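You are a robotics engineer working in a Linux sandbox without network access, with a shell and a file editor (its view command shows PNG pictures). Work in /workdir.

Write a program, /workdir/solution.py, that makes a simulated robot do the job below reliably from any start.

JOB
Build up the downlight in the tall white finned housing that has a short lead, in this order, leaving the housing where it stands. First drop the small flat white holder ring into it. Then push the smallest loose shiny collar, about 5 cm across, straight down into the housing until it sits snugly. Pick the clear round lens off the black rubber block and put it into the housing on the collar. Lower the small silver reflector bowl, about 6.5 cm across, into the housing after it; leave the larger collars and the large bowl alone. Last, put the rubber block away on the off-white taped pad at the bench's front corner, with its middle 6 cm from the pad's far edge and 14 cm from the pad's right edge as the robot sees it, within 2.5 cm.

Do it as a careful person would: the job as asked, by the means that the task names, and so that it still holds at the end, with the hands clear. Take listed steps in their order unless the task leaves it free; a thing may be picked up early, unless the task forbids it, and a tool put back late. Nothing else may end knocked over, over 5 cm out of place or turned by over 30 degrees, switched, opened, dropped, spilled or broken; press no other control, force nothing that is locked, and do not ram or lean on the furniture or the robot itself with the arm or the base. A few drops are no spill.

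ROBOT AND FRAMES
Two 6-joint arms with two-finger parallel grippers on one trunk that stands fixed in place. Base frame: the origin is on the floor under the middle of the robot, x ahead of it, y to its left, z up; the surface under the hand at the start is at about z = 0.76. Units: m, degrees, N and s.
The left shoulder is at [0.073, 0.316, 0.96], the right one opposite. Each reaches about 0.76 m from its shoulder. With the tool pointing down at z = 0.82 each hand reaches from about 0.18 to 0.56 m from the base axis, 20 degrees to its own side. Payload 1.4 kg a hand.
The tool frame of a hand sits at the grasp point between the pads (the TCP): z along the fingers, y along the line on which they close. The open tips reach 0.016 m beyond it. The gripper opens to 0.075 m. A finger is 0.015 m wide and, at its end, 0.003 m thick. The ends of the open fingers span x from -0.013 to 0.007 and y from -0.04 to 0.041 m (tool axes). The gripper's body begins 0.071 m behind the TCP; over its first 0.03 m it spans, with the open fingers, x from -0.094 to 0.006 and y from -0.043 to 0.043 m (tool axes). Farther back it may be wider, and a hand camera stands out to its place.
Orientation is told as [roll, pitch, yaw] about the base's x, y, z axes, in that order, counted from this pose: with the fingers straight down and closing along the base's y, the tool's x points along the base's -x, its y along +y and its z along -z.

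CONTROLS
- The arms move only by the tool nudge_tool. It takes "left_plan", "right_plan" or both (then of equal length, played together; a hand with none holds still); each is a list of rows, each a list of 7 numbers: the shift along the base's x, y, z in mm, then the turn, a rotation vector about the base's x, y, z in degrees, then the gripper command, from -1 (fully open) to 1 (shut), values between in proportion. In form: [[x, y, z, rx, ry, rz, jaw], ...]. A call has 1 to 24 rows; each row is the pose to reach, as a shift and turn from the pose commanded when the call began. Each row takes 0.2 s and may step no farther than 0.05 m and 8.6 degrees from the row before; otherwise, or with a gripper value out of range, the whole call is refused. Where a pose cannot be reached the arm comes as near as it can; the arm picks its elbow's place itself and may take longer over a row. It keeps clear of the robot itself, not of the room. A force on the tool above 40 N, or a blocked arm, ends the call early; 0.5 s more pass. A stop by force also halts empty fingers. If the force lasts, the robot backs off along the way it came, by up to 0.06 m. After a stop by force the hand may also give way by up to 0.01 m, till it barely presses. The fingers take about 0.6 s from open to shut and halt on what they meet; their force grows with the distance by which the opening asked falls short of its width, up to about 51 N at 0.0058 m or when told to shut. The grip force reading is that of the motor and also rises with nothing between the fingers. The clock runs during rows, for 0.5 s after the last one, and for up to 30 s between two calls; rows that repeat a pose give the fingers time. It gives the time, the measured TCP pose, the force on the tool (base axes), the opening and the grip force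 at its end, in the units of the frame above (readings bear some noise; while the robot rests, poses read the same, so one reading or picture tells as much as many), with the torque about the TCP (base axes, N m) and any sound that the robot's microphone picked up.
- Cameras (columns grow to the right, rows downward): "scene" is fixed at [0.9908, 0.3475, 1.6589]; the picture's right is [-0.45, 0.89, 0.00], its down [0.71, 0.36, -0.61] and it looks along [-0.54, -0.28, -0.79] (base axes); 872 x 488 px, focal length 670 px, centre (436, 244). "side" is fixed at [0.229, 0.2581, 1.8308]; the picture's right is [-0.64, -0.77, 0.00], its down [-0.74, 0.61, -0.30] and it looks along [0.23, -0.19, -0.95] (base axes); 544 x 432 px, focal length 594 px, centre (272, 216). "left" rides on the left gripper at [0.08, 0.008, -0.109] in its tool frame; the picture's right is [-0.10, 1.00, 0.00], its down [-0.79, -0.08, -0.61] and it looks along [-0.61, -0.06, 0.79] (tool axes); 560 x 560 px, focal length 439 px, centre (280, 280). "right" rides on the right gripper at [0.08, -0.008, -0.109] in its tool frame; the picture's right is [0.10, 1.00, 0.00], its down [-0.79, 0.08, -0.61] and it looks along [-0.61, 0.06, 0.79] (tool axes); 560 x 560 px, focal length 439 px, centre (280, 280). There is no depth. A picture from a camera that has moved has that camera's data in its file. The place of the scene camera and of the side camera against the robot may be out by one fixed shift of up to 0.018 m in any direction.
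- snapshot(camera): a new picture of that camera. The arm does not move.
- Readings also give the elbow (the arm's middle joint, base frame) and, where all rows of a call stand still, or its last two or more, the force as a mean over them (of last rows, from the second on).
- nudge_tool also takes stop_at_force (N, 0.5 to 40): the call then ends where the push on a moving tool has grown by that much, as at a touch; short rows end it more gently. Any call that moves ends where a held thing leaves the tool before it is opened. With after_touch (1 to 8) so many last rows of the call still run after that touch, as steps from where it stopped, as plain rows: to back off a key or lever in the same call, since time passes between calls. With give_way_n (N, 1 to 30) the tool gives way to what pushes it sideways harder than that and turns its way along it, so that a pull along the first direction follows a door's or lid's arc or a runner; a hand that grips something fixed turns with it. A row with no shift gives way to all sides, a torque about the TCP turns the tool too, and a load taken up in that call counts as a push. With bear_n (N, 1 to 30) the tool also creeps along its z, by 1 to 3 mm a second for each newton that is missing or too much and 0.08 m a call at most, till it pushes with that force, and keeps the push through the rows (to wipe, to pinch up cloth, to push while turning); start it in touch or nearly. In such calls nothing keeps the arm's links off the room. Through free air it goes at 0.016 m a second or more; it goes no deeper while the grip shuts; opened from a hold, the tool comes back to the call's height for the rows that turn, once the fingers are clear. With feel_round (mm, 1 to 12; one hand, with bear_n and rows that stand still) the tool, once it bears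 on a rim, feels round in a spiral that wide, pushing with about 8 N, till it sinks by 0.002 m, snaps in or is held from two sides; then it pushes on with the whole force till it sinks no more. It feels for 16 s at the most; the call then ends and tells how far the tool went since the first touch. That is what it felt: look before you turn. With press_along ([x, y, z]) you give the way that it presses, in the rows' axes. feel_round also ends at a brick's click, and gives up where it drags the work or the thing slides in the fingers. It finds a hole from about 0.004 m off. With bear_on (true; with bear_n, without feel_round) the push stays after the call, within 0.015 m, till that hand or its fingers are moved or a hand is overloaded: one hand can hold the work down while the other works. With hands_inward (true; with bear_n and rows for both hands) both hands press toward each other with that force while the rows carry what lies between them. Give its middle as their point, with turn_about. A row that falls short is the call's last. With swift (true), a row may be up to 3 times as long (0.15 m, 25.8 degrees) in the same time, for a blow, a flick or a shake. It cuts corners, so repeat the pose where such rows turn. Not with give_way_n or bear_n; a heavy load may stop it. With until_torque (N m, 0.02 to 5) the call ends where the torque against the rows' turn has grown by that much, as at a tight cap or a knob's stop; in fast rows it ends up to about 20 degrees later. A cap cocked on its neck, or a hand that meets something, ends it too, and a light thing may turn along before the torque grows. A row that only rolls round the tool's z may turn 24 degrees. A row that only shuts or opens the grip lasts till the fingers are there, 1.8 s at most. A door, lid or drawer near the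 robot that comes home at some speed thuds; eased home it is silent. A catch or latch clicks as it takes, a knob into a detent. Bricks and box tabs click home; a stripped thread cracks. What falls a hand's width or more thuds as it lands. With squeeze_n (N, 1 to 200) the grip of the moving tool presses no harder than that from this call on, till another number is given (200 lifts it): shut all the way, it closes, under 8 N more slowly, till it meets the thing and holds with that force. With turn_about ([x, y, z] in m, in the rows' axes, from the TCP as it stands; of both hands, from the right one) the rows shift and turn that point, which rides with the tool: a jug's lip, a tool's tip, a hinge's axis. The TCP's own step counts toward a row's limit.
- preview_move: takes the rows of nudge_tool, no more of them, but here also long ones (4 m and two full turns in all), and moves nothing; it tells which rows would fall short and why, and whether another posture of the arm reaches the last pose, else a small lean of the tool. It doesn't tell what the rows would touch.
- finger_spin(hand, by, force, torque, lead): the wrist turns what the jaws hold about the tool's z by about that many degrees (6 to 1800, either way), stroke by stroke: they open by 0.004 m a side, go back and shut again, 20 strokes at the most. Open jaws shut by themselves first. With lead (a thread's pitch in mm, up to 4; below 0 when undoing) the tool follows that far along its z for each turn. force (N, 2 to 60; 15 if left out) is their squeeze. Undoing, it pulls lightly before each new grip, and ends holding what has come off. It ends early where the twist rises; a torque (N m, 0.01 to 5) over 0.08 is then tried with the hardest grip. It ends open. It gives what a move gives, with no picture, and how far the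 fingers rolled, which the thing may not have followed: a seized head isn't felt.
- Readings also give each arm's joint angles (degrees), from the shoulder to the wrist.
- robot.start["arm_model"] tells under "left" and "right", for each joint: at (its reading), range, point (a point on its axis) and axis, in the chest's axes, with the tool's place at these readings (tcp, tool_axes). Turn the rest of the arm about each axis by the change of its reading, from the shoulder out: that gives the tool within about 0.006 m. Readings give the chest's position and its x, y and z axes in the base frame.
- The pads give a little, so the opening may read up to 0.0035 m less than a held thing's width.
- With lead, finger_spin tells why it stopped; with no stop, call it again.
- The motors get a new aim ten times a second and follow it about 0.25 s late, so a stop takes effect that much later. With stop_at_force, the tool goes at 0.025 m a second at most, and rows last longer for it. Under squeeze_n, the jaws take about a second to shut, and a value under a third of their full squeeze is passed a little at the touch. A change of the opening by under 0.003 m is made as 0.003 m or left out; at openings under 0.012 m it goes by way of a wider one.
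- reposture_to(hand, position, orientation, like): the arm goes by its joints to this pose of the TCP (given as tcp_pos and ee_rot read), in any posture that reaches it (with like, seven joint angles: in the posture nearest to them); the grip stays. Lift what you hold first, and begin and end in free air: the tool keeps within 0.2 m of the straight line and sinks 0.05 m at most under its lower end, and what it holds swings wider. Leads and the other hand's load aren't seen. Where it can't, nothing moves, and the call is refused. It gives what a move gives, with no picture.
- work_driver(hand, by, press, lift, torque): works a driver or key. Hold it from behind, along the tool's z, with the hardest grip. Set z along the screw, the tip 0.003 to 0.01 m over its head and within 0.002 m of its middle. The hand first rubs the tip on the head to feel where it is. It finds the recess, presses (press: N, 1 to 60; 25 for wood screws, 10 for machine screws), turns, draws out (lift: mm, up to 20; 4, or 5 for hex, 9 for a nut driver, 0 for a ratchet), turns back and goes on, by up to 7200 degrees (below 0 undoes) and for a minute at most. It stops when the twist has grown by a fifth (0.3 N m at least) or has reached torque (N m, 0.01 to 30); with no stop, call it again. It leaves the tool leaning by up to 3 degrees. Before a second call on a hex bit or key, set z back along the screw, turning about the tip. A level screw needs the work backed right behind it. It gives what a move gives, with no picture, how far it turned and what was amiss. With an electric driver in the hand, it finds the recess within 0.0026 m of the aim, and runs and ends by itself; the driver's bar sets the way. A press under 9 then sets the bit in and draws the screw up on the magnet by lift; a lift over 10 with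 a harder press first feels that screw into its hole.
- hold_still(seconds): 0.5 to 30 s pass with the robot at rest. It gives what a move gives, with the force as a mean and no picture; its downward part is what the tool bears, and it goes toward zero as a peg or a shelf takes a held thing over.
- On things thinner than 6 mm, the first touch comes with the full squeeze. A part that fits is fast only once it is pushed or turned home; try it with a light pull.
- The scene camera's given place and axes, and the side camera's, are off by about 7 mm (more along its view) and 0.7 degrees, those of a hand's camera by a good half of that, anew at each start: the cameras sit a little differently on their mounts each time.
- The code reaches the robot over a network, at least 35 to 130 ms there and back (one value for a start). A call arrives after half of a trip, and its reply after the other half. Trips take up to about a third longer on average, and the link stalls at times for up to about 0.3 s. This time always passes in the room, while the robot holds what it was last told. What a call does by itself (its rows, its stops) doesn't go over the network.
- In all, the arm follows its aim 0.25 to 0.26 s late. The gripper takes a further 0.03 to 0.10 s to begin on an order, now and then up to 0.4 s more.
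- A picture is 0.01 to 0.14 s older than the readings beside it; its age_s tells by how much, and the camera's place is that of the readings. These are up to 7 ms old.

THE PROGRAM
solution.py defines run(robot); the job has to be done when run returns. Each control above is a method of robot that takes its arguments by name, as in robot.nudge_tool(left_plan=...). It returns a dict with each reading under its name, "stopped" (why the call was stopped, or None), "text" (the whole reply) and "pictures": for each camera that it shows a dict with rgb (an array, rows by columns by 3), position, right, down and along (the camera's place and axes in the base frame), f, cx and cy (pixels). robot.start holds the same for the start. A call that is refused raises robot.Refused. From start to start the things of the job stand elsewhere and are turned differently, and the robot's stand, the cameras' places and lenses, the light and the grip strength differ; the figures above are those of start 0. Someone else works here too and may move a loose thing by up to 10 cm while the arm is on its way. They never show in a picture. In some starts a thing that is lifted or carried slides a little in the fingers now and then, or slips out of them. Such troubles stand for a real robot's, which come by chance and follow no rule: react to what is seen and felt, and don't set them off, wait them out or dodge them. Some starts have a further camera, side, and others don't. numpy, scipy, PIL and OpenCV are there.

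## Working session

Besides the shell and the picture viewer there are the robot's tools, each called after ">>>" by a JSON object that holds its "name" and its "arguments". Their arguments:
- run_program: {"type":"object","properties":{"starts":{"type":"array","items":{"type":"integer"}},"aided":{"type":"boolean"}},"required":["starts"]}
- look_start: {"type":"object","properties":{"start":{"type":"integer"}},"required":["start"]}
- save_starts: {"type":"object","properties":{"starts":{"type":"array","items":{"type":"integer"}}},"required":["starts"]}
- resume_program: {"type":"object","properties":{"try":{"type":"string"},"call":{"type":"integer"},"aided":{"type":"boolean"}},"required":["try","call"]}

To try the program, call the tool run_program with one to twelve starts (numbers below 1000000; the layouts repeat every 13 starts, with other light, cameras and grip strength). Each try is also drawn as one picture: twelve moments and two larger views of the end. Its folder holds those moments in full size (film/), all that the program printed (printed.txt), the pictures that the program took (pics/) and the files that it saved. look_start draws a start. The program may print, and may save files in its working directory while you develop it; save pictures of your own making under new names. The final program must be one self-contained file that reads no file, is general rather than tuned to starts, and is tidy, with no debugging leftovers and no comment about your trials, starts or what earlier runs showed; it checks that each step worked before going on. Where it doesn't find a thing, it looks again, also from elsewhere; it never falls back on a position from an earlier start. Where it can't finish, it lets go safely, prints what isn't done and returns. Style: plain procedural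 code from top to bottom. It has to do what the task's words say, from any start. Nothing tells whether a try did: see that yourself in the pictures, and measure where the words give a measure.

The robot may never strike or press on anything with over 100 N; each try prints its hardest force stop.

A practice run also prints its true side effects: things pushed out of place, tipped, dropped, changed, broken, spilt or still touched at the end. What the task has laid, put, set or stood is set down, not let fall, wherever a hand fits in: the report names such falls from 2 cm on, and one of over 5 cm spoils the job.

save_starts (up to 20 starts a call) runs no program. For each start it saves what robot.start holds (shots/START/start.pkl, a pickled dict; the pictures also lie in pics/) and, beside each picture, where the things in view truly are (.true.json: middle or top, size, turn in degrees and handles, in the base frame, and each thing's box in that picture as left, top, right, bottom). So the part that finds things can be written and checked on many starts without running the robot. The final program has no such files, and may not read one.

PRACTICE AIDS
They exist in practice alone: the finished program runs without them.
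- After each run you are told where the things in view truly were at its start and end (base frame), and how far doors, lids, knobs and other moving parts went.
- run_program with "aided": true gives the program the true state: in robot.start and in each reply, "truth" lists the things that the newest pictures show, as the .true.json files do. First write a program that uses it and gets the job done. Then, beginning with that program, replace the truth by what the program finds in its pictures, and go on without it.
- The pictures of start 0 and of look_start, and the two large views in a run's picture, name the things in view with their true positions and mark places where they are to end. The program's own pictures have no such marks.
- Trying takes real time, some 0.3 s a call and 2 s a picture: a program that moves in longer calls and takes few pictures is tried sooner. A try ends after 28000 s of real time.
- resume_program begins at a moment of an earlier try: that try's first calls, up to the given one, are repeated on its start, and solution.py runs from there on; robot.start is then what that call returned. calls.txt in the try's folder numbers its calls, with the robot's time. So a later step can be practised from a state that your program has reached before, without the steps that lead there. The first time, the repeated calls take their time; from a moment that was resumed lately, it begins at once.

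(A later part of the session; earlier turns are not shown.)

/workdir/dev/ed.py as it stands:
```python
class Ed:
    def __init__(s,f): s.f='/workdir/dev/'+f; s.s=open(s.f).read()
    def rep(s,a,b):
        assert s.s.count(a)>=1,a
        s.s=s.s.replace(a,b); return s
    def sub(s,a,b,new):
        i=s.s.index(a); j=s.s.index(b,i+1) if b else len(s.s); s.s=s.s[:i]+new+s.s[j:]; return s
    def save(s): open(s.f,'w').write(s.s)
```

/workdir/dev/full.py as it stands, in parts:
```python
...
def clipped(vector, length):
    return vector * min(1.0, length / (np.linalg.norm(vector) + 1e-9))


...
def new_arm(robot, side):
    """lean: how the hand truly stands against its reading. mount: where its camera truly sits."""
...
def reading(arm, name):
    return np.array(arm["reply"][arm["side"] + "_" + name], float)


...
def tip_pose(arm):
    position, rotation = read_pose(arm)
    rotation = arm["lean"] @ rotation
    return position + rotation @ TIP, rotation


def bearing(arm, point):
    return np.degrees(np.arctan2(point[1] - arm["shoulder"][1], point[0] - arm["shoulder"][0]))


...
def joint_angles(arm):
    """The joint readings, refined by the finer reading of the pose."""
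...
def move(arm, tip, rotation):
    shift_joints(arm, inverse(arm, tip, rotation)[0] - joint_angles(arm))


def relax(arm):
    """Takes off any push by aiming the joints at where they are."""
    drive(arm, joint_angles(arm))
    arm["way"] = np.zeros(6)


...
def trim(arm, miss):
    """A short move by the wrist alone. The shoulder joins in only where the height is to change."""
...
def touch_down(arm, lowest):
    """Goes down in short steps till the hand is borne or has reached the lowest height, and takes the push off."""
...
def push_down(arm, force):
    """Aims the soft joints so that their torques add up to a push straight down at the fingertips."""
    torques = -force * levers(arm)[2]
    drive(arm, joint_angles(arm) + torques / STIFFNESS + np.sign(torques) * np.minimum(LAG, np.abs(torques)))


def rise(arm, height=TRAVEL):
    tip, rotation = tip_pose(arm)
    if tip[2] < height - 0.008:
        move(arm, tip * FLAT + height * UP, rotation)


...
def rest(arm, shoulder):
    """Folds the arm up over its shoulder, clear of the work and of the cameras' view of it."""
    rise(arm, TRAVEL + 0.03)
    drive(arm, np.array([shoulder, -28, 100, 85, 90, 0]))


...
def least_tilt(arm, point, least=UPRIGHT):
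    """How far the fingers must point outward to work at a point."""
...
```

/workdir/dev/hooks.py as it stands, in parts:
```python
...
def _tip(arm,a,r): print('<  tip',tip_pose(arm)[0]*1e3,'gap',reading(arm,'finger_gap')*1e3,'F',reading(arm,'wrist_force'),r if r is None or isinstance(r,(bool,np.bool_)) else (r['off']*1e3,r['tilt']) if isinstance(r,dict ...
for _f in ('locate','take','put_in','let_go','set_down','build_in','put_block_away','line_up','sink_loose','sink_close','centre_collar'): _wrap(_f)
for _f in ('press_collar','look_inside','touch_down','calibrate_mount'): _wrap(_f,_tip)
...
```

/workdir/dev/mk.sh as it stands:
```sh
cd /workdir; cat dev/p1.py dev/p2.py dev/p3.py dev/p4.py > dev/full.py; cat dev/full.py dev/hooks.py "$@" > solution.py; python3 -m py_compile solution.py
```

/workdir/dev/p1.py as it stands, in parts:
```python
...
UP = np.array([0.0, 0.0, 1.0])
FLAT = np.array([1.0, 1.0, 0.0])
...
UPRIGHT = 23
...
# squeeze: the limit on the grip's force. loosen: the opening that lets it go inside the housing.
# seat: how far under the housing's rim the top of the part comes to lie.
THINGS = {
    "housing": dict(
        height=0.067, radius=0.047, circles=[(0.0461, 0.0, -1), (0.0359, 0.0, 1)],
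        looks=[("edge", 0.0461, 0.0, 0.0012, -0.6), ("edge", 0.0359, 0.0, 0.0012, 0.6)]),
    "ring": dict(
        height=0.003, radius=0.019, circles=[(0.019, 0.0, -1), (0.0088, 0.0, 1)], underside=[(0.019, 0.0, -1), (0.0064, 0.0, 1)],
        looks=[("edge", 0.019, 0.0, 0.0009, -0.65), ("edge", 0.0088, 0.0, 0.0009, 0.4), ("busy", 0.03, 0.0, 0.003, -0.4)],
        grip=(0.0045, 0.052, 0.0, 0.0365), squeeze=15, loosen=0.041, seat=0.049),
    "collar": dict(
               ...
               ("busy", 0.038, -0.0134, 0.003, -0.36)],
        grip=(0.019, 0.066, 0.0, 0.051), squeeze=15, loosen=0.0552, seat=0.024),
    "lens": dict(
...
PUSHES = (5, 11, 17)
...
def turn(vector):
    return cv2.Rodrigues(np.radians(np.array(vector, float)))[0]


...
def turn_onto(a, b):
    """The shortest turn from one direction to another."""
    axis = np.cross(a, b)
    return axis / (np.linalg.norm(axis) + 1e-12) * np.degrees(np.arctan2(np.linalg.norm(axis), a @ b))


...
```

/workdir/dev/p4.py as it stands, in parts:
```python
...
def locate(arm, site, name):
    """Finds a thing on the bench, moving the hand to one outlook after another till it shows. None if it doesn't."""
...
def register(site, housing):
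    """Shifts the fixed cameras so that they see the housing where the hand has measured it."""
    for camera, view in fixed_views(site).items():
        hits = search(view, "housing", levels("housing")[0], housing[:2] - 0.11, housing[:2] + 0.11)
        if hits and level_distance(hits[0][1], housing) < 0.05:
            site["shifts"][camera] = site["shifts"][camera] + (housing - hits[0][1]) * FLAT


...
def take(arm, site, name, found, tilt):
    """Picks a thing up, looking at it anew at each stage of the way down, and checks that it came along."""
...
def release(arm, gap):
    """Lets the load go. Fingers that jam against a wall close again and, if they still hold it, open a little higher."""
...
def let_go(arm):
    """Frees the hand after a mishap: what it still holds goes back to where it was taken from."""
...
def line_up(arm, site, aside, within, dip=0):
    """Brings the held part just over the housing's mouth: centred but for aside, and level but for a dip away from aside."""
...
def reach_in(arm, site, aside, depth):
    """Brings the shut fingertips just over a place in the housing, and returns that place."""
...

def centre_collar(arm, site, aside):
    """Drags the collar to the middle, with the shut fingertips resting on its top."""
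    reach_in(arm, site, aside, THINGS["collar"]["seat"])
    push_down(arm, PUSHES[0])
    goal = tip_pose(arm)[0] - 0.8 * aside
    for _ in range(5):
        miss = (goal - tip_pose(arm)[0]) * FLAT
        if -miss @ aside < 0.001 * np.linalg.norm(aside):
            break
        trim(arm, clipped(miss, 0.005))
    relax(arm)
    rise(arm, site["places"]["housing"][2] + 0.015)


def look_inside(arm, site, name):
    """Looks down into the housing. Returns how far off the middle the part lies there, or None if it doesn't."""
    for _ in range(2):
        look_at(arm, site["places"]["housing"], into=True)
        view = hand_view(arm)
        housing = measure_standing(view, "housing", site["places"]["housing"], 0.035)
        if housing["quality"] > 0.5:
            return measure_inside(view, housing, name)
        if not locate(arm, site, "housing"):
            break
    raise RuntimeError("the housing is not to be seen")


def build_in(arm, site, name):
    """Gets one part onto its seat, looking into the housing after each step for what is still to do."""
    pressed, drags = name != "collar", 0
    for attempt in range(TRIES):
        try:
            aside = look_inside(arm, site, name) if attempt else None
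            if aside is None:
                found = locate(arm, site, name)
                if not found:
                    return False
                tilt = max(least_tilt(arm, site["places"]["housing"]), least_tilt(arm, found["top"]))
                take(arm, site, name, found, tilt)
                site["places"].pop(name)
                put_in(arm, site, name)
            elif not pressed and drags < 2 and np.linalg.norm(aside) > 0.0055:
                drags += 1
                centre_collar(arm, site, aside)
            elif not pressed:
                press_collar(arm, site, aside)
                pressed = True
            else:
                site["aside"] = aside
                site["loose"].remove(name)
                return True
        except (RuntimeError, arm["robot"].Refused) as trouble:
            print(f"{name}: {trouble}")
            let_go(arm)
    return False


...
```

>>> {"name": "run_program", "arguments": {"starts": [125,126,127,131,135], "aided": true}}

```text
start 125: the program ran to its end; ended at 498 s after 551 calls; force stops 0; side effects: none; picture: runs/064_start125/film.png
truly, at the start (base frame, m): holder ring middle [0.593, 0.202, 0.762], turned 20.0 degrees; downlight housing middle [0.572, 0.058, 0.794], turned 121.0 degrees; reflector collar middle [0.41, -0.01, 0.774], turned -90.0 degrees; first housing mouth top [0.572, 0.058, 0.775], turned 129.0 degrees; lens middle [0.39, 0.09, 0.785], turned -90.0 degrees; reflector middle [0.43, 0.19, 0.776], turned -90.0 degrees; rubber block middle [0.39, 0.09, 0.772], turned -90.0 degrees; taped work pad top [0.384, -0.232, 0.762], turned -90.0 degrees; right torque collar middle [0.375, -0.355, 0.971], turned to 60.0 degrees (shut 0.0, open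 200.0); electric screwdriver middle [0.376, -0.355, 1.085], turned -60.0 degrees; right driver bit middle [0.374, -0.355, 0.917], turned to -0.0 degrees (shut 0.0, open 360.0); tissue paper middle [0.314, -0.265, 0.762], its own corners [[0.274, -0.246, 0.762], [0.295, -0.305, 0.762], [0.353, -0.283, 0.762], [0.332, -0.225, 0.762]], 100% lying open; tissue paper middle [0.36, 0.306, 0.762], its own corners [[0.351, 0.303, 0.764], [0.356, 0.297, 0.76], [0.369, 0.308, 0.76], [0.363, 0.315, 0.76]], 100% lying open; right start lever middle [0.388, -0.376, 1.057], turned to -0.0 degrees (shut 0.0, open 4.0); large reflector collar middle [0.418, 0.652, 0.78], turned -22.0 degrees; small downlight housing middle [0.541, -0.219, 0.783], turned -90.0 degrees
truly, at the end (base frame, m): holder ring middle [0.602, 0.232, 0.762], turned 14.0 degrees; downlight housing middle [0.572, 0.058, 0.794], turned 121.0 degrees; reflector collar middle [0.41, -0.01, 0.774], turned -90.0 degrees; first housing mouth top [0.572, 0.058, 0.775], turned 129.0 degrees; lens middle [0.39, 0.09, 0.785], turned -90.0 degrees; reflector middle [0.43, 0.19, 0.776], turned -90.0 degrees; rubber block middle [0.39, 0.09, 0.772], turned -90.0 degrees; taped work pad top [0.384, -0.232, 0.762], turned -90.0 degrees; downlight lead middle [0.616, 0.081, 0.764]; tissue paper middle [0.36, 0.306, 0.762], its own corners [[0.351, 0.303, 0.764], [0.356, 0.297, 0.76], [0.369, 0.308, 0.76], [0.363, 0.315, 0.76]], 100% lying open; lead connector middle [0.655, 0.084, 0.763], turned 91.0 degrees; electric screwdriver middle [0.376, -0.355, 1.085], turned -60.0 degrees; right torque collar middle [0.375, -0.355, 0.971], turned to 60.0 degrees (shut 0.0, open 200.0); right start lever middle [0.388, -0.376,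 1.057], turned to -0.0 degrees (shut 0.0, open 4.0); right driver bit middle [0.374, -0.355, 0.917], turned to -0.0 degrees (shut 0.0, open 360.0); large reflector collar middle [0.562, 0.533, 0.78], turned -28.0 degrees
truly, parts that move: right torque collar turns from 0 (shut) to 200 (open) degrees: 60 at the start, 60 to 60 on the way, 60 at the end; right driver bit turns from 0 (shut) to 360 (open) degrees: -0 at the start, -0 to -0 on the way, -0 at the end; right start lever turns from 0 (shut) to 4 (open) degrees: -0 at the start, -0 to -0 on the way, -0 at the end
D ok36.7; A ok37.2; B ok37.0; C ok37.4; D ok36.7; A ok37.2; B ok37.2; while setting it back: stopped (left hand): the held thing left the tool; the commanded pose is now the measured 
C ok37.2; D -1 stopped (lef; A ok37.2; B ok37.0; while setting it back: stopped (left hand): the held thing left the tool; the commanded pose is now the measured 
C ok37.0; calls 551 pics 80 real 774 s cpu 31

start 126: the program ran to its end; ended at 549 s after 606 calls; force stops 0; side effects: none; picture: runs/064_start126/film.png
truly, at the start (base frame, m): holder ring middle [0.62, 0.364, 0.762], turned 21.0 degrees; downlight housing middle [0.62, 0.203, 0.794], turned -34.0 degrees; reflector collar middle [0.41, 0.09, 0.774], turned -90.0 degrees; first housing mouth top [0.62, 0.203, 0.775], turned -26.0 degrees; lens middle [0.39, 0.19, 0.785], turned -90.0 degrees; reflector middle [0.43, 0.29, 0.776], turned -90.0 degrees; rubber block middle [0.39, 0.19, 0.772], turned -90.0 degrees; taped work pad top [0.384, -0.132, 0.762], turned -90.0 degrees; right driver bit middle [0.375, -0.255, 0.917], turned to -0.0 degrees (shut 0.0, open 360.0); right torque collar middle [0.375, -0.255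, 0.971], turned to 60.0 degrees (shut 0.0, open 200.0); tape roll middle [0.499, -0.318, 0.786], turned -90.0 degrees; LED test bulb middle [0.417, -0.451, 0.69], turned 0.0 degrees; right start lever middle [0.388, -0.276, 1.057], turned to -0.0 degrees (shut 0.0, open 4.0); rail light plug middle [0.554, -0.461, 0.701], turned 180.0 degrees; electric screwdriver middle [0.376, -0.255, 1.085], turned -60.0 degrees; tissue paper middle [0.314, -0.165, 0.762], its own corners [[0.274, -0.146, 0.762], [0.295, -0.205, 0.762], [0.353, -0.183, 0.762], [0.332, -0.125, 0.762]], 100% lying open
truly, at the end (base frame, m): holder ring middle [0.595, 0.385, 0.762], turned 17.0 degrees; downlight housing middle [0.62, 0.203, 0.794], turned -34.0 degrees; reflector collar middle [0.41, 0.09, 0.774], turned -90.0 degrees; first housing mouth top [0.62, 0.203, 0.775], turned -26.0 degrees; reflector middle [0.43, 0.29, 0.776], turned -90.0 degrees; rubber block middle [0.39, 0.19, 0.772], turned -90.0 degrees; taped work pad top [0.384, -0.132, 0.762], turned -90.0 degrees; right driver bit middle [0.375, -0.255, 0.917], turned to -0.0 degrees (shut 0.0, open 360.0); right torque collar middle [0.375, -0.255, 0.971], turned to 60.0 degrees (shut 0.0, open 200.0); tape roll middle [0.499, -0.318, 0.786], turned -90.0 degrees; LED test bulb middle [0.417, -0.451, 0.69], turned 0.0 degrees; right start lever middle [0.388, -0.276, 1.057], turned to -0.0 degrees (shut 0.0, open 4.0); tissue paper middle [0.36, 0.406, 0.762], its own corners [[0.351, 0.403, 0.764], [0.356, 0.397, 0.76], [0.369, 0.409, 0.76], [0.363, 0.415, 0.76]], 100% lying open; rail light plug middle [0.554, -0.461, 0.701], turned 180.0 degrees; electric screwdriver middle [0.376, -0.255, 1.085], turned -60.0 degrees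; downlight lead middle [0.59, 0.163, 0.764]
truly, parts that move: right driver bit turns from 0 (shut) to 360 (open) degrees: -0 at the start, -0 to -0 on the way, -0 at the end; right torque collar turns from 0 (shut) to 200 (open) degrees: 60 at the start, 60 to 60 on the way, 60 at the end; right start lever turns from 0 (shut) to 4 (open) degrees: -0 at the start, -0 to -0 on the way, -0 at the end
B ok37.0; C ok37.2; D ok36.7; A ok37.0; B ok37.1; C ok37.4; D ok36.5; A ok37.0; B ok37.0; C ok37.2; D ok36.7; A ok37.0; calls 606 pics 81 real 848 s cpu 32

start 127: the program ran to its end; ended at 556 s after 585 calls; force stops 0; side effects: none; picture: runs/064_start127/film.png
truly, at the start (base frame, m): holder ring middle [0.58, 0.275, 0.762], turned 167.0 degrees; downlight housing middle [0.516, 0.05, 0.794], turned 4.0 degrees; reflector collar middle [0.41, -0.01, 0.774], turned -90.0 degrees; first housing mouth top [0.516, 0.05, 0.775], turned 12.0 degrees; lens middle [0.39, 0.09, 0.785], turned -90.0 degrees; reflector middle [0.43, 0.19, 0.776], turned -90.0 degrees; rubber block middle [0.39, 0.09, 0.772], turned -90.0 degrees; taped work pad top [0.384, -0.232, 0.762], turned -90.0 degrees; right torque collar middle [0.375, -0.355, 0.971], turned to 60.0 degrees (shut 0.0, open 200.0); electric screwdriver middle [0.376, -0.355, 1.085], turned -60.0 degrees; right driver bit middle [0.375, -0.355, 0.917], turned to -0.0 degrees (shut 0.0, open 360.0); tissue paper middle [0.314, -0.265, 0.762], its own corners [[0.274, -0.246, 0.762], [0.295, -0.305, 0.762], [0.353, -0.283, 0.762], [0.332, -0.225, 0.762]], 100% lying open; right start lever middle [0.388, -0.376, 1.057], turned to -0.0 degrees (shut 0.0, open 4.0); tissue paper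 middle [0.36, 0.306, 0.762], its own corners [[0.351, 0.303, 0.764], [0.356, 0.297, 0.76], [0.369, 0.309, 0.76], [0.363, 0.315, 0.76]], 100% lying open; large reflector collar middle [0.418, 0.652, 0.78], turned -22.0 degrees; lead connector middle [0.502, -0.036, 0.763], turned -27.0 degrees
truly, at the end (base frame, m): holder ring middle [0.508, 0.278, 0.762], turned 167.0 degrees; downlight housing middle [0.516, 0.05, 0.794], turned 4.0 degrees; reflector collar middle [0.41, -0.01, 0.774], turned -90.0 degrees; first housing mouth top [0.516, 0.05, 0.775], turned 12.0 degrees; lens middle [0.39, 0.09, 0.785], turned -90.0 degrees; reflector middle [0.43, 0.19, 0.776], turned -90.0 degrees; rubber block middle [0.39, 0.09, 0.772], turned -90.0 degrees; taped work pad top [0.384, -0.232, 0.762], turned -90.0 degrees; tissue paper middle [0.36, 0.306, 0.762], its own corners [[0.351, 0.303, 0.764], [0.356, 0.297, 0.76], [0.369, 0.309, 0.76], [0.363, 0.315, 0.76]], 100% lying open; electric screwdriver middle [0.376, -0.355, 1.085], turned -60.0 degrees; right start lever middle [0.388, -0.376, 1.057], turned to -0.0 degrees (shut 0.0, open 4.0); right torque collar middle [0.375, -0.355, 0.971], turned to 60.0 degrees (shut 0.0, open 200.0); right driver bit middle [0.375, -0.355, 0.917], turned to -0.0 degrees (shut 0.0, open 360.0); large reflector collar middle [0.562, 0.533, 0.78], turned -28.0 degrees; downlight lead middle [0.516, 0.0, 0.764]; lead connector middle [0.502, -0.036, 0.763], turned -27.0 degrees
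truly, parts that move: right torque collar turns from 0 (shut) to 200 (open) degrees: 60 at the start, 60 to 60 on the way, 60 at the end; right driver bit turns from 0 (shut) to 360 (open) degrees: -0 at the start, -0 to -0 on the way, -0 at the end; right start lever turns from 0 (shut) to 4 (open) degrees: -0 at the start, -0 to -0 on the way, -0 at the end
D ok36.3; A ok36.9; B ok36.9; C -1 the ring is ; D ok36.3; A ok36.9; B ok36.9; C ok37.2; D ok36.3; A ok36.9; B ok36.9; C ok37.5; calls 585 pics 80 real 869 s cpu 32

start 131: the program ran to its end; ended at 514 s after 573 calls; force stops 0; side effects: none; picture: runs/064_start131/film.png
truly, at the start (base frame, m): holder ring middle [0.569, 0.35, 0.762], turned 107.0 degrees; downlight housing middle [0.547, 0.088, 0.794], turned -76.0 degrees; reflector collar middle [0.36, 0.04, 0.774], turned -90.0 degrees; first housing mouth top [0.547, 0.088, 0.775], turned -68.0 degrees; lens middle [0.34, 0.14, 0.785], turned -90.0 degrees; reflector middle [0.38, 0.24, 0.776], turned -90.0 degrees; rubber block middle [0.34, 0.14, 0.772], turned -90.0 degrees; taped work pad top [0.334, -0.182, 0.762], turned -90.0 degrees; right driver bit middle [0.325, -0.305, 0.917], turned to -0.0 degrees (shut 0.0, open 360.0); tape roll middle [0.449, -0.368, 0.786], turned -90.0 degrees; right torque collar middle [0.325, -0.305, 0.971], turned to 60.0 degrees (shut 0.0, open 200.0); right start lever middle [0.338, -0.326, 1.057], turned to -0.0 degrees (shut 0.0, open 4.0); LED test bulb middle [0.367, -0.501, 0.69], turned 0.0 degrees; electric screwdriver middle [0.326, -0.305, 1.085], turned -60.0 degrees; rail light plug middle [0.504, -0.511, 0.701], turned 180.0 degrees; tissue paper middle [0.264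, -0.215, 0.762], its own corners [[0.224, -0.196, 0.762], [0.245, -0.255, 0.762], [0.303, -0.233, 0.762], [0.282, -0.175, 0.762]], 100% lying open
truly, at the end (base frame, m): holder ring middle [0.484, 0.36, 0.762], turned 106.0 degrees; downlight housing middle [0.547, 0.088, 0.794], turned -76.0 degrees; reflector collar middle [0.36, 0.04, 0.774], turned -90.0 degrees; first housing mouth top [0.547, 0.088, 0.775], turned -68.0 degrees; lens middle [0.34, 0.14, 0.785], turned -90.0 degrees; reflector middle [0.38, 0.24, 0.776], turned -90.0 degrees; rubber block middle [0.34, 0.14, 0.772], turned -90.0 degrees; taped work pad top [0.334, -0.182, 0.762], turned -90.0 degrees; right driver bit middle [0.325, -0.305, 0.917], turned to -0.0 degrees (shut 0.0, open 360.0); tape roll middle [0.449, -0.368, 0.786], turned -90.0 degrees; right torque collar middle [0.325, -0.305, 0.971], turned to 60.0 degrees (shut 0.0, open 200.0); right start lever middle [0.338, -0.326, 1.057], turned to -0.0 degrees (shut 0.0, open 4.0); LED test bulb middle [0.367, -0.501, 0.69], turned 0.0 degrees; tissue paper middle [0.31, 0.356, 0.762], its own corners [[0.301, 0.353, 0.764], [0.306, 0.347, 0.76], [0.319, 0.359, 0.76], [0.313, 0.365, 0.76]], 100% lying open; electric screwdriver middle [0.326, -0.305, 1.085], turned -60.0 degrees; rail light plug middle [0.504, -0.511, 0.701], turned 180.0 degrees
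truly, parts that move: right driver bit turns from 0 (shut) to 360 (open) degrees: -0 at the start, -0 to -0 on the way, -0 at the end; right torque collar turns from 0 (shut) to 200 (open) degrees: 60 at the start, 60 to 60 on the way, 60 at the end; right start lever turns from 0 (shut) to 4 (open) degrees: -0 at the start, -0 to -0 on the way, -0 at the end
D -1 the ring is ; A ok37.1; B ok36.7; C ok37.2; D ok36.6; A ok37.1; B ok36.9; C ok37.1; D ok36.4; A ok36.9; B ok37.1; C ok37.2; calls 573 pics 80 real 816 s cpu 31

start 135: the program ran to its end; ended at 472 s after 495 calls; force stops 0; side effects: none; picture: runs/064_start135/film.png
truly, at the start (base frame, m): holder ring middle [0.516, 0.435, 0.762], turned -82.0 degrees; downlight housing middle [0.598, 0.131, 0.794], turned -64.0 degrees; reflector collar middle [0.41, 0.09, 0.774], turned -90.0 degrees; first housing mouth top [0.598, 0.131, 0.775], turned -56.0 degrees; lens middle [0.39, 0.19, 0.785], turned -90.0 degrees; reflector middle [0.43, 0.29, 0.776], turned -90.0 degrees; rubber block middle [0.39, 0.19, 0.772], turned -90.0 degrees; taped work pad top [0.384, -0.132, 0.762], turned -90.0 degrees; right driver bit middle [0.375, -0.255, 0.917], turned to -0.0 degrees (shut 0.0, open 360.0); right torque collar middle [0.375, -0.255, 0.971], turned to 60.0 degrees (shut 0.0, open 200.0); tape roll middle [0.499, -0.318, 0.786], turned -90.0 degrees; LED test bulb middle [0.417, -0.451, 0.69], turned 0.0 degrees; right start lever middle [0.388, -0.276, 1.057], turned to -0.0 degrees (shut 0.0, open 4.0); rail light plug middle [0.554, -0.461, 0.701], turned 180.0 degrees; electric screwdriver middle [0.376, -0.255, 1.085], turned -60.0 degrees; tissue paper middle [0.314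, -0.165, 0.762], its own corners [[0.274, -0.146, 0.762], [0.295, -0.205, 0.762], [0.353, -0.183, 0.762], [0.332, -0.125, 0.762]], 100% lying open
truly, at the end (base frame, m): holder ring middle [0.493, 0.467, 0.762], turned -81.0 degrees; downlight housing middle [0.598, 0.131, 0.794], turned -64.0 degrees; reflector collar middle [0.41, 0.09, 0.774], turned -90.0 degrees; first housing mouth top [0.598, 0.131, 0.775], turned -56.0 degrees; reflector middle [0.43, 0.29, 0.776], turned -90.0 degrees; rubber block middle [0.39, 0.19, 0.772], turned -90.0 degrees; taped work pad top [0.384, -0.132, 0.762], turned -90.0 degrees; right driver bit middle [0.375, -0.255, 0.917], turned to -0.0 degrees (shut 0.0, open 360.0); right torque collar middle [0.375, -0.255, 0.971], turned to 60.0 degrees (shut 0.0, open 200.0); tape roll middle [0.499, -0.318, 0.786], turned -90.0 degrees; tissue paper middle [0.36, 0.406, 0.762], its own corners [[0.351, 0.403, 0.764], [0.356, 0.397, 0.76], [0.369, 0.409, 0.76], [0.363, 0.415, 0.76]], 100% lying open; LED test bulb middle [0.417, -0.451, 0.69], turned 0.0 degrees; right start lever middle [0.388, -0.276, 1.057], turned to -0.0 degrees (shut 0.0, open 4.0); rail light plug middle [0.554, -0.461, 0.701], turned 180.0 degrees; large reflector collar middle [0.562, 0.633, 0.78], turned -28.0 degrees; electric screwdriver middle [0.376, -0.255, 1.085], turned -60.0 degrees
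truly, parts that move: right driver bit turns from 0 (shut) to 360 (open) degrees: -0 at the start, -0 to -0 on the way, -0 at the end; right torque collar turns from 0 (shut) to 200 (open) degrees: 60 at the start, 60 to 60 on the way, 60 at the end; right start lever turns from 0 (shut) to 4 (open) degrees: -0 at the start, -0 to -0 on the way, -0 at the end
C ok37.2; D ok36.5; A ok36.9; B 11 stopped (lef; C -1 stopped (lef; D ok36.5; A ok37.2; B 10 stopped (lef; C ok37.2; while setting it back: stopped (left hand): the held thing left the tool; the commanded pose is now the measured 
D ok36.9; A ok36.9; B 6 stopped (lef; calls 495 pics 80 real 742 s cpu 31
```

```bash
cd /workdir/dev && for p in p1 p2 p3 p4; do cp $p.py ${p}_v10.py; done && python3 - <<'E'
from ed import Ed
e=Ed('p4.py')
e.rep('''def centre_collar(arm, site, aside):
    """Drags the collar to the middle, with the shut fingertips resting on its top."""
    reach_in(arm, site, aside, THINGS["collar"]["seat"])
    push_down(arm, PUSHES[0])
    goal = tip_pose(arm)[0] - 0.8 * aside
''','''def drag_to_middle(arm, site, name, aside):
    """Drags a part toward the housing's middle, with the shut fingertips resting on it."""
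    rim, depth, start = site["places"]["housing"], THINGS[name]["seat"], aside
    if name == "ring":
        # This deep, the fingers nearly fill the mouth, so they have to stay about in its middle.
        middle = turn([0, 0, bearing(arm, rim)])[:, 0] * depth * np.radians(least_tilt(arm, rim) - UPRIGHT)
        start = middle + 0.4 * aside
    reach_in(arm, site, start, depth)
    push_down(arm, PUSHES[0])
    goal = tip_pose(arm)[0] - 0.8 * aside
''')
e.rep('''    pressed, drags = name != "collar", 0
''','''    pressed, drags = False, 0
''')
e.rep('''            elif not pressed and drags < 2 and np.linalg.norm(aside) > 0.0055:
                drags += 1
                centre_collar(arm, site, aside)
            elif not pressed:
''','''            elif not pressed and drags < 2 and np.linalg.norm(aside) > THINGS[name].get("astray", np.inf):
                drags += 1
                drag_to_middle(arm, site, name, aside)
            elif name == "collar" and not pressed:
''')
e.save()
e=Ed('p1.py')
e.rep("loosen=0.041, seat=0.049)","loosen=0.041, seat=0.049, astray=0.007)")
e.rep("loosen=0.0552, seat=0.024)","loosen=0.0552, seat=0.024, astray=0.0055)")
e.rep("# seat: how far under the housing's rim the top of the part comes to lie.","# seat: how far under the housing's rim the top of the part comes to lie. astray: how far off the middle it may lie there.")
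e.save()
E
sed -i "s/'centre_collar'/'drag_to_middle'/" hooks.py
cat > x21.py <<'E'

def _off():
    T=_R['T']; t,h=T.get('holder ring'),T['downlight housing']
    return None if not t else ((np.array(t['centre'])-h['centre'])[:2]*1e3).round(),(np.array(h['centre'][:2])*1e3).round()
def _run(robot):
    left, right = new_arm(robot, "left"), new_arm(robot, "right"); arm=left; P=builtins.print
    left["inward"], right["inward"] = -1, 1
    site = dict(robot=robot, left=left, right=right, places={}, aside=np.zeros(3),loose=["housing", "ring", "reflector", "lens", "collar"],
                hands={name: ["left"] for name in THINGS},shifts={camera: np.zeros(3) for camera in ("scene", "side") if camera in robot.start["pictures"]})
    if tip_pose(right)[0][1] > -0.25: rest(right, joint_angles(right)[0])
    register(site,locate(left, site, "housing")['top'])
    k0=int(abs(reading(left,'tcp_pos')).sum()*1e4)
    for _ in range(4):
        try:
            found=locate(arm,site,'ring')
            take(arm,site,'ring',found,max(least_tilt(arm,site['places']['housing']),least_tilt(arm,found['top'])))
            line_up(arm,site,-.012*turn([0,0,bearing(arm,site['places']['housing'])])[:,0],.002); release(arm,.045); break
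        except RuntimeError as t: P(t); let_go(arm)
    rise(arm)
    for k in range(4):
        try:
            for j in range(3):
                a=look_inside(arm,site,'ring'); P(_off()[0],'' if a is not None else 'unseen',end='>')
                if a is None or np.linalg.norm(a)<.007 or j==2: break
                drag_to_middle(arm,site,'ring',a)
            P(' H',_off()[1])
            if k==3 or a is None: break
            rim=site['places']['housing']; d=turn([0,0,bearing(arm,rim)+(90,0,-110)[k]])[:,0]
            top=reach_in(arm,site,a,.049); push_down(arm,4)
            tip,rot=tip_pose(arm); goal=rim+.018*d
            for s in (.5,1):
                t=tip+s*(goal-tip)*FLAT; pivot=rim*FLAT+(tip[2]+.05)*UP
                move(arm,t-.001*UP,turn(turn_onto(tip-pivot,t-pivot))@rot)
            relax(arm); rise(arm,rim[2]+.015)
        except RuntimeError as t: P(t); let_go(arm)
E
cd ..; sh dev/mk.sh dev/x21.py
```

```text
(no output)
```

>>> {"name": "run_program", "arguments": {"starts": [118,122,124,120], "aided": true}}

```text
start 118: the program ran to its end; ended at 143 s after 181 calls; force stops 0; side effects: none; picture: runs/065_start118/film.png
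truly, at the start (base frame, m): holder ring middle [0.569, 0.35, 0.762], turned 107.0 degrees; downlight housing middle [0.547, 0.088, 0.794], turned -76.0 degrees; reflector collar middle [0.36, 0.04, 0.774], turned -90.0 degrees; first housing mouth top [0.547, 0.088, 0.775], turned -68.0 degrees; lens middle [0.34, 0.14, 0.785], turned -90.0 degrees; reflector middle [0.38, 0.24, 0.776], turned -90.0 degrees; rubber block middle [0.34, 0.14, 0.772], turned -90.0 degrees; taped work pad top [0.334, -0.182, 0.762], turned -90.0 degrees; right torque collar middle [0.325, -0.305, 0.971], turned to 60.0 degrees (shut 0.0, open 200.0); electric screwdriver middle [0.326, -0.305, 1.085], turned -60.0 degrees; right driver bit middle [0.324, -0.305, 0.917], turned to -0.0 degrees (shut 0.0, open 360.0); right start lever middle [0.338, -0.326, 1.057], turned to -0.0 degrees (shut 0.0, open 4.0); tissue paper middle [0.264, -0.215, 0.762], its own corners [[0.224, -0.196, 0.762], [0.245, -0.255, 0.762], [0.303, -0.233, 0.762], [0.282, -0.175, 0.762]], 100% lying open; tissue paper middle [0.31, 0.356, 0.762], its own corners [[0.301, 0.353, 0.764], [0.306, 0.347, 0.76], [0.319, 0.358, 0.76], [0.313, 0.365, 0.76]], 100% lying open; small downlight housing middle [0.491, -0.169, 0.783], turned -90.0 degrees; lead connector middle [0.46, 0.086, 0.763], turned -106.0 degrees
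truly, at the end (base frame, m): holder ring middle [0.543, 0.085, 0.778], turned 79.0 degrees; downlight housing middle [0.548, 0.088, 0.794], turned -73.0 degrees; reflector collar middle [0.36, 0.04, 0.774], turned -90.0 degrees; first housing mouth top [0.548, 0.088, 0.775], turned -65.0 degrees; lens middle [0.34, 0.14, 0.785], turned -90.0 degrees; reflector middle [0.38, 0.24, 0.776], turned -90.0 degrees; rubber block middle [0.34, 0.14, 0.772], turned -90.0 degrees; taped work pad top [0.334, -0.182, 0.762], turned -90.0 degrees; downlight lead middle [0.5, 0.077, 0.764]; electric screwdriver middle [0.326, -0.305, 1.085], turned -60.0 degrees; lead connector middle [0.462, 0.085, 0.763], turned -106.0 degrees; right start lever middle [0.338, -0.326, 1.057], turned to -0.0 degrees (shut 0.0, open 4.0); screw bag middle [0.622, -0.061, 0.784]; right torque collar middle [0.325, -0.305, 0.971], turned to 60.0 degrees (shut 0.0, open 200.0); right driver bit middle [0.324, -0.305, 0.917], turned to -0.0 degrees (shut 0.0, open 360.0); small downlight housing middle [0.491, -0.169, 0.783], turned -90.0 degrees
truly, parts that move: right torque collar turns from 0 (shut) to 200 (open) degrees: 60 at the start, 60 to 60 on the way, 60 at the end; right driver bit turns from 0 (shut) to 360 (open) degrees: -0 at the start, -0 to -0 on the way, -0 at the end; right start lever turns from 0 (shut) to 4 (open) degrees: -0 at the start, -0 to -0 on the way, -0 at the end
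[-9.  6.] >[-8.  4.] >[-8.  4.] > H [547.  88.]
[-3.  7.] >[-5.  6.] >[-4.  6.] > H [547.  87.]
[-1.  3.] > H [549.  88.]
[-5. -3.] > H [548.  88.]
calls 181 pics 37 real 205 s cpu 8

start 122: the program ran to its end; ended at 150 s after 180 calls; force stops 0; side effects: none; picture: runs/065_start122/film.png
truly, at the start (base frame, m): holder ring middle [0.516, 0.435, 0.762], turned -82.0 degrees; downlight housing middle [0.598, 0.131, 0.794], turned -64.0 degrees; reflector collar middle [0.41, 0.09, 0.774], turned -90.0 degrees; first housing mouth top [0.598, 0.131, 0.775], turned -56.0 degrees; lens middle [0.39, 0.19, 0.785], turned -90.0 degrees; reflector middle [0.43, 0.29, 0.776], turned -90.0 degrees; rubber block middle [0.39, 0.19, 0.772], turned -90.0 degrees; taped work pad top [0.384, -0.132, 0.762], turned -90.0 degrees; right torque collar middle [0.375, -0.255, 0.971], turned to 60.0 degrees (shut 0.0, open 200.0); electric screwdriver middle [0.376, -0.255, 1.085], turned -60.0 degrees; right driver bit middle [0.374, -0.255, 0.917], turned to -0.0 degrees (shut 0.0, open 360.0); right start lever middle [0.388, -0.276, 1.057], turned to -0.0 degrees (shut 0.0, open 4.0); tissue paper middle [0.314, -0.165, 0.762], its own corners [[0.274, -0.146, 0.762], [0.295, -0.205, 0.762], [0.353, -0.183, 0.762], [0.332, -0.125, 0.762]], 100% lying open; tissue paper middle [0.36, 0.406, 0.762], its own corners [[0.351, 0.403, 0.764], [0.356, 0.397, 0.76], [0.369, 0.408, 0.76], [0.363, 0.415, 0.76]], 100% lying open; small downlight housing middle [0.541, -0.119, 0.783], turned -90.0 degrees; lead connector middle [0.513, 0.111, 0.763], turned -94.0 degrees
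truly, at the end (base frame, m): holder ring middle [0.596, 0.128, 0.778], turned -111.0 degrees; downlight housing middle [0.599, 0.131, 0.794], turned -62.0 degrees; reflector collar middle [0.41, 0.09, 0.774], turned -90.0 degrees; first housing mouth top [0.599, 0.131, 0.775], turned -54.0 degrees; lens middle [0.39, 0.19, 0.785], turned -90.0 degrees; reflector middle [0.43, 0.29, 0.776], turned -90.0 degrees; rubber block middle [0.39, 0.19, 0.772], turned -90.0 degrees; taped work pad top [0.384, -0.132, 0.762], turned -90.0 degrees; downlight lead middle [0.554, 0.111, 0.764]; lead connector middle [0.515, 0.111, 0.763], turned -95.0 degrees; electric screwdriver middle [0.376, -0.255, 1.085], turned -60.0 degrees; screw bag middle [0.672, -0.011, 0.784]; right start lever middle [0.388, -0.276, 1.057], turned to -0.0 degrees (shut 0.0, open 4.0); right torque collar middle [0.375, -0.255, 0.971], turned to 60.0 degrees (shut 0.0, open 200.0); right driver bit middle [0.374, -0.255, 0.917], turned to -0.0 degrees (shut 0.0, open 360.0); small downlight housing middle [0.541, -0.119, 0.783], turned -90.0 degrees
truly, parts that move: right torque collar turns from 0 (shut) to 200 (open) degrees: 60 at the start, 60 to 60 on the way, 60 at the end; right driver bit turns from 0 (shut) to 360 (open) degrees: -0 at the start, -0 to -0 on the way, -0 at the end; right start lever turns from 0 (shut) to 4 (open) degrees: -0 at the start, -0 to -0 on the way, -0 at the end
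[-10.   4.] >[-8.  3.] >[-8.  3.] > H [598. 131.]
[-6.  4.] >[-6.  4.] >[-6.  4.] > H [598. 131.]
[-1.  2.] > H [599. 131.]
[-3. -3.] > H [599. 131.]
calls 180 pics 37 real 210 s cpu 8

start 124: the program ran to its end; ended at 102 s after 113 calls; force stops 0; side effects: none; picture: runs/065_start124/film.png
truly, at the start (base frame, m): holder ring middle [0.6, 0.202, 0.762], turned -92.0 degrees; downlight housing middle [0.597, 0.033, 0.794], turned 115.0 degrees; reflector collar middle [0.41, -0.01, 0.774], turned -90.0 degrees; first housing mouth top [0.597, 0.033, 0.775], turned 123.0 degrees; lens middle [0.39, 0.09, 0.785], turned -90.0 degrees; reflector middle [0.43, 0.19, 0.776], turned -90.0 degrees; rubber block middle [0.39, 0.09, 0.772], turned -90.0 degrees; taped work pad top [0.384, -0.232, 0.762], turned -90.0 degrees; right torque collar middle [0.375, -0.355, 0.971], turned to 60.0 degrees (shut 0.0, open 200.0); electric screwdriver middle [0.376, -0.355, 1.085], turned -60.0 degrees; right driver bit middle [0.374, -0.355, 0.917], turned to -0.0 degrees (shut 0.0, open 360.0); tissue paper middle [0.314, -0.265, 0.762], its own corners [[0.274, -0.246, 0.762], [0.295, -0.305, 0.762], [0.353, -0.283, 0.762], [0.332, -0.225, 0.762]], 100% lying open; right start lever middle [0.388, -0.376, 1.057], turned to -0.0 degrees (shut 0.0, open 4.0); tissue paper middle [0.36, 0.306, 0.762], its own corners [[0.351, 0.303, 0.764], [0.356, 0.297, 0.76], [0.369, 0.308, 0.76], [0.363, 0.315, 0.76]], 100% lying open; large reflector collar middle [0.418, 0.652, 0.78], turned -22.0 degrees; small downlight housing middle [0.541, -0.219, 0.783], turned -90.0 degrees
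truly, at the end (base frame, m): holder ring middle [0.597, 0.03, 0.778], turned -80.0 degrees; downlight housing middle [0.603, 0.033, 0.794], turned 123.0 degrees; reflector collar middle [0.41, -0.01, 0.774], turned -90.0 degrees; first housing mouth top [0.603, 0.033, 0.775], turned 131.0 degrees; lens middle [0.39, 0.09, 0.785], turned -90.0 degrees; reflector middle [0.43, 0.19, 0.776], turned -90.0 degrees; rubber block middle [0.39, 0.09, 0.772], turned -90.0 degrees; taped work pad top [0.384, -0.232, 0.762], turned -90.0 degrees; downlight lead middle [0.646, 0.056, 0.764]; lead connector middle [0.685, 0.055, 0.763], turned 83.0 degrees; screw bag middle [0.672, -0.111, 0.784]; electric screwdriver middle [0.376, -0.355, 1.085], turned -60.0 degrees; right torque collar middle [0.375, -0.355, 0.971], turned to 60.0 degrees (shut 0.0, open 200.0); right start lever middle [0.388, -0.376, 1.057], turned to -0.0 degrees (shut 0.0, open 4.0); right driver bit middle [0.374, -0.355, 0.917], turned to -0.0 degrees (shut 0.0, open 360.0); small downlight housing middle [0.541, -0.219, 0.783], turned -90.0 degrees
truly, parts that move: right torque collar turns from 0 (shut) to 200 (open) degrees: 60 at the start, 60 to 60 on the way, 60 at the end; right driver bit turns from 0 (shut) to 360 (open) degrees: -0 at the start, -0 to -0 on the way, -0 at the end; right start lever turns from 0 (shut) to 4 (open) degrees: -0 at the start, -0 to -0 on the way, -0 at the end; first housing right screw turns from 1800 (shut) to 0 (open) degrees: -0 at the start, -0 to -0 on the way, -0 at the end
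[-8.  3.] >[-4.  1.] > H [597.  33.]
[-5.  5.] > H [597.  33.]
[2. 1.] > H [603.  33.]
[-6. -3.] > H [603.  33.]
calls 113 pics 27 real 151 s cpu 7

start 120: the program ran to its end; ended at 180 s after 226 calls; force stops 0; side effects: none; picture: runs/065_start120/film.png
truly, at the start (base frame, m): holder ring middle [0.587, 0.343, 0.762], turned 147.0 degrees; downlight housing middle [0.467, 0.103, 0.794], turned -89.0 degrees; reflector collar middle [0.36, 0.04, 0.774], turned -90.0 degrees; first housing mouth top [0.467, 0.103, 0.775], turned -81.0 degrees; lens middle [0.34, 0.14, 0.785], turned -90.0 degrees; reflector middle [0.38, 0.24, 0.776], turned -90.0 degrees; rubber block middle [0.34, 0.14, 0.772], turned -90.0 degrees; taped work pad top [0.334, -0.182, 0.762], turned -90.0 degrees; right torque collar middle [0.325, -0.305, 0.971], turned to 60.0 degrees (shut 0.0, open 200.0); electric screwdriver middle [0.326, -0.305, 1.085], turned -60.0 degrees; right driver bit middle [0.324, -0.305, 0.917], turned to -0.0 degrees (shut 0.0, open 360.0); right start lever middle [0.338, -0.326, 1.057], turned to -0.0 degrees (shut 0.0, open 4.0); tissue paper middle [0.264, -0.215, 0.762], its own corners [[0.224, -0.196, 0.762], [0.245, -0.255, 0.762], [0.303, -0.233, 0.762], [0.282, -0.175, 0.762]], 100% lying open; tissue paper middle [0.31, 0.356, 0.762], its own corners [[0.301, 0.353, 0.764], [0.306, 0.347, 0.76], [0.319, 0.358, 0.76], [0.313, 0.365, 0.76]], 100% lying open; lead connector middle [0.382, 0.12, 0.763], turned -119.0 degrees; downlight lead middle [0.418, 0.104, 0.764]
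truly, at the end (base frame, m): holder ring middle [0.471, 0.102, 0.778], turned 115.0 degrees; downlight housing middle [0.48, 0.101, 0.794], turned -81.0 degrees; reflector collar middle [0.36, 0.04, 0.774], turned -90.0 degrees; first housing mouth top [0.48, 0.101, 0.775], turned -73.0 degrees; lens middle [0.34, 0.14, 0.785], turned -90.0 degrees; reflector middle [0.38, 0.24, 0.776], turned -90.0 degrees; rubber block middle [0.34, 0.14, 0.772], turned -90.0 degrees; taped work pad top [0.334, -0.182, 0.762], turned -90.0 degrees; downlight lead middle [0.43, 0.096, 0.764]; electric screwdriver middle [0.326, -0.305, 1.085], turned -60.0 degrees; lead connector middle [0.394, 0.109, 0.763], turned -115.0 degrees; right start lever middle [0.338, -0.326, 1.057], turned to -0.0 degrees (shut 0.0, open 4.0); right torque collar middle [0.325, -0.305, 0.971], turned to 60.0 degrees (shut 0.0, open 200.0); screw bag middle [0.622, -0.061, 0.784]; right driver bit middle [0.324, -0.305, 0.917], turned to -0.0 degrees (shut 0.0, open 360.0); small downlight housing middle [0.491, -0.169, 0.783], turned -90.0 degrees
truly, parts that move: right torque collar turns from 0 (shut) to 200 (open) degrees: 60 at the start, 60 to 60 on the way, 60 at the end; right driver bit turns from 0 (shut) to 360 (open) degrees: -0 at the start, -0 to -0 on the way, -0 at the end; right start lever turns from 0 (shut) to 4 (open) degrees: -0 at the start, -0 to -0 on the way, -0 at the end
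[-10.   9.] >[-8.  7.] >[-8.  7.] > H [467. 103.]
[-1.  9.] >[-2.  7.] >[-4.  7.] > H [467. 103.]
[-4.  3.] > H [483. 100.]
[-13.  -7.] >[-9.  1.] >[-9.  1.] > H [480. 101.]
calls 226 pics 43 real 253 s cpu 9
```

```bash
cd /workdir && awk '/> drag_to_middle/{c++} c>=1&&c<=2' runs/065_start120/dbg.txt | sed 's/^ *//; s/  */ /g; s/\[ /[/g; s/ H \[[0-9 -]*\] t0//; s/ gap [0-9.]*\/[0-9]*//' | cut -c1-130 | head -48
```

```text
> drag_to_middle ['ring'] t=31.2 call=41
. 42 gap>0.0 tip [516.8 93.7 918.9] F [-4. 0.6 -1.2] rin-H [-10 9] bot 776 t0
. 43 travel<reach_in tip [491.3 96. 896.6] F [-1.3 0.5 -1.1] rin-H [-10 9] bot 776 t0
. 44 move<travel tip [467. 97.6 875.3] F [5.2 -3.1 0.6] rin-H [-10 9] bot 776 t0
. 45 move<travel tip [466.7 95.8 850.3] F [1.7 -0.7 1.8] rin-H [-10 9] bot 776 t0
[13] confirm housing [464.4 94.3 833.6] d [-1.7 -2.6 -2.4] tilt [-0.1 0.3] q 0.98 err [-2.6 -8.7 6.6]
. 47 move<reach_in tip [459.5 98.1 791.1] F [1.1 -0.3 2.2] rin-H [-10 9] bot 776 t0
[14] confirm housing [465.2 94.1 834.2] d [0.6 -0.4 0.6] tilt [-0.1 -0.3] q 0.73 err [-1.8 -8.9 7.2]
. 49 trim<settle tip [459. 100.3 787. ] F [-0.2 -0.9 1. ] rin-H [-10 9] bot 776 t0
. 50 trim<settle tip [459.6 97.6 787.2] F [-0.5 0.4 1.9] rin-H [-10 9] bot 776 t0
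. 51 drag_to_middle<g tip [455.6 99.6 782. ] F [2.3 -1.5 5.4] H [467 103 795] t1 rin-H [-10 9] bot 776 t1
. 52 trim<drag_to_middle tip [457.3 99.8 781.6] F [1.3 -1.1 4. ] rin-H [-9 8] bot 776 t0
. 53 trim<drag_to_middle tip [457.6 97.8 781.6] F [0.7 0.2 4.4] rin-H [-9 8] bot 776 t0
. 54 trim<drag_to_middle tip [457.7 97.4 781.4] F [-2.2 0.6 8. ] rin-H [-9 8] bot 776 t0
. 55 trim<drag_to_middle tip [458.1 97.5 781.5] F [-1.3 1.3 7.9] rin-H [-9 7] bot 776 t0
. 56 trim<drag_to_middle tip [458. 96.9 781.6] F [0.1 0.7 7.4] rin-H [-8 7] bot 776 t0
. 57 drag_to_middle<g tip [458.4 97.5 783.1] F [0.8 1.1 -0.2] rin-H [-8 7] bot 776 t0
. 58 move<rise tip [460.4 96.9 852.9] F [4. -1. -1.1] rin-H [-8 7] bot 776 t0
> look_inside ['ring'] t=47.3 call=58
. 59 move<rise tip [459.5 97.3 873.9] F [2.8 -1.1 -2.1] rin-H [-8 7] bot 776 t0
. 60 travel<look_at tip [488.5 93.9 895.3] F [-3.2 0.6 -0.6] rin-H [-8 7] bot 776 t0
. 61 move<travel tip [517.3 89.9 918.8] F [2.8 -1.3 0.5] rin-H [-8 7] bot 776 t0
[15] look_inside housing [471.8 96.9 836.1] d [6.5 2.9 1.9] tilt [0.3 -0.8] q 0.92 err [4.8 -6.1 9.1]
[16] look_inside ring [463.4 104.3 787.7] d [-9.1 7.2 0.6] tilt [-0.2 -0.7] q 0.86 err [4.4 -5.7 8.7]
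< tip [517.3 89.9 918.8] gap 0.0 F [2.8 -1.3 0.5] [-9.1 7.2 0. ]
> drag_to_middle ['ring'] t=50.2 call=62
. 63 gap>0.0 tip [517.3 90. 918.5] F [-1.8 -0.4 0.8] rin-H [-8 7] bot 776 t0
. 64 travel<reach_in tip [490.7 92.9 895.9] F [9.3 -4.9 1.4] rin-H [-8 7] bot 776 t0
. 65 move<travel tip [465.1 93.7 875.2] F [1.1 0. -0.4] rin-H [-8 7] bot 776 t0
. 66 move<travel tip [465.1 93.9 847.1] F [-7.8 4. -0.3] rin-H [-8 7] bot 776 t0
[17] confirm housing [464.6 96.8 832.2] d [-0.7 2.8 -2. ] tilt [0.2 0.4] q 0.98 err [-2.4 -6.2 5.2]
. 68 move<reach_in tip [460.3 98.7 790.6] F [-0.7 -0.4 1.9] rin-H [-8 7] bot 776 t0
[18] confirm housing [464.2 97.8 833.9] d [-0.6 1.1 1.7] tilt [-0.9 -1.6] q 0.70 err [-2.8 -5.2 6.9]
. 70 trim<settle tip [461.5 101.2 787.3] F [-1.4 -0.2 1.7] rin-H [-8 7] bot 776 t0
. 71 drag_to_middle<g tip [457.2 102.1 781.6] F [6.2 -3.2 5.3] H [467 103 795] t1 rin-H [-9 7] bot 776 t1
. 72 trim<drag_to_middle tip [456.5 101.2 781.5] F [-1.3 0.5 6.5] H [467 103 795] t1 rin-H [-9 7] bot 776 t1
. 73 trim<drag_to_middle tip [458.3 100.5 781.4] F [2.4 -1.6 5.4] rin-H [-8 7] bot 776 t0
. 74 trim<drag_to_middle tip [458.5 100.2 781.4] F [1.1 -1.7 6.3] rin-H [-8 7] bot 776 t0
. 75 trim<drag_to_middle tip [458.2 99.3 781. ] F [-2.5 0.7 7. ] rin-H [-8 7] bot 776 t0
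. 76 trim<drag_to_middle tip [458.6 99.7 781.1] F [-3.6 1.4 7.5] rin-H [-8 7] bot 776 t0
. 77 drag_to_middle<g tip [459.2 100. 782.6] F [1. -0.2 -0.3] rin-H [-8 7] bot 776 t0
. 78 move<rise tip [459.9 99.1 852.5] F [0. 0.6 -0.5] rin-H [-8 7] bot 776 t0
> look_inside ['ring'] t=62.9 call=78
. 79 move<rise tip [459.4 99.6 873.8] F [0.1 0.1 -2. ] rin-H [-8 7] bot 776 t0
. 80 travel<look_at tip [486.6 97.3 893.9] F [-10.7 3.3 -2.7] rin-H [-8 7] bot 776 t0
. 81 move<travel tip [515.7 94.2 917.6] F [-4.9 0.7 -0.7] rin-H [-8 7] bot 776 t0
[19] look_inside housing [469.1 98.2 837.2] d [4.2 0.8 3.5] tilt [0.8 0.1] q 0.92 err [2.1 -4.8 10.2]
[20] look_inside ring [459.9 106.6 787.5] d [-9.2 7.7 -0.7] tilt [1.3 -0.3] q 0.85 err [0.9 -3.4 8.5]
```

```bash
cd /workdir/dev && python3 - <<'E'
from ed import Ed
e=Ed('p4.py')
s=open('p4.py').read()
a=s.index('def drag_to_middle'); b=s.index('def look_inside')
s=s[:a]+'''def centre_ring(arm, site, aside):
    """Draws the ring to the middle by its hole. This deep, the fingers nearly fill the mouth and can't go far aside."""
    rim, depth = site["places"]["housing"], THINGS["ring"]["seat"]
    middle = turn([0, 0, bearing(arm, rim)])[:, 0] * depth * np.radians(least_tilt(arm, rim) - UPRIGHT)
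    start = middle + clipped(aside - middle, 0.007)
    touch_down(arm, reach_in(arm, site, start, depth)[2] - 0.008)
    tip, rotation = tip_pose(arm)
    end = middle - clipped(0.3 * aside + middle, 0.007)
    move(arm, tip + end - start + 0.0005 * UP, rotation)
    rise(arm, site["places"]["housing"][2] + 0.015)


def centre_collar(arm, site, aside):
    """Drags the collar to the middle, with the shut fingertips resting on its top."""
    reach_in(arm, site, aside, THINGS["collar"]["seat"])
    push_down(arm, PUSHES[0])
    goal = tip_pose(arm)[0] - 0.8 * aside
    for _ in range(5):
        miss = (goal - tip_pose(arm)[0]) * FLAT
        if -miss @ aside < 0.001 * np.linalg.norm(aside):
            break
        trim(arm, clipped(miss, 0.005))
    relax(arm)
    rise(arm, site["places"]["housing"][2] + 0.015)


'''+s[b:]
s=s.replace('                drag_to_middle(arm, site, name, aside)\n','                (centre_ring if name == "ring" else centre_collar)(arm, site, aside)\n')
open('p4.py','w').write(s)
E
sed -i "s/'drag_to_middle'/'centre_ring','centre_collar'/" hooks.py
python3 - <<'E'
s=open('/workdir/dev/x21.py').read()
s=s.replace("drag_to_middle(arm,site,'ring',a)","centre_ring(arm,site,a)")
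s=s.replace("top=reach_in(arm,site,a,.049); push_down(arm,4)","top=reach_in(arm,site,a,.049); touch_down(arm,top[2]-.008)")
s=s.replace("move(arm,t-.001*UP,","move(arm,t+.0005*UP,").replace("goal=rim+.018*d","goal=rim+.019*d")
open('/workdir/dev/x21.py','w').write(s)
E
cd ..; sh dev/mk.sh dev/x21.py
```

```text
(no output)
```

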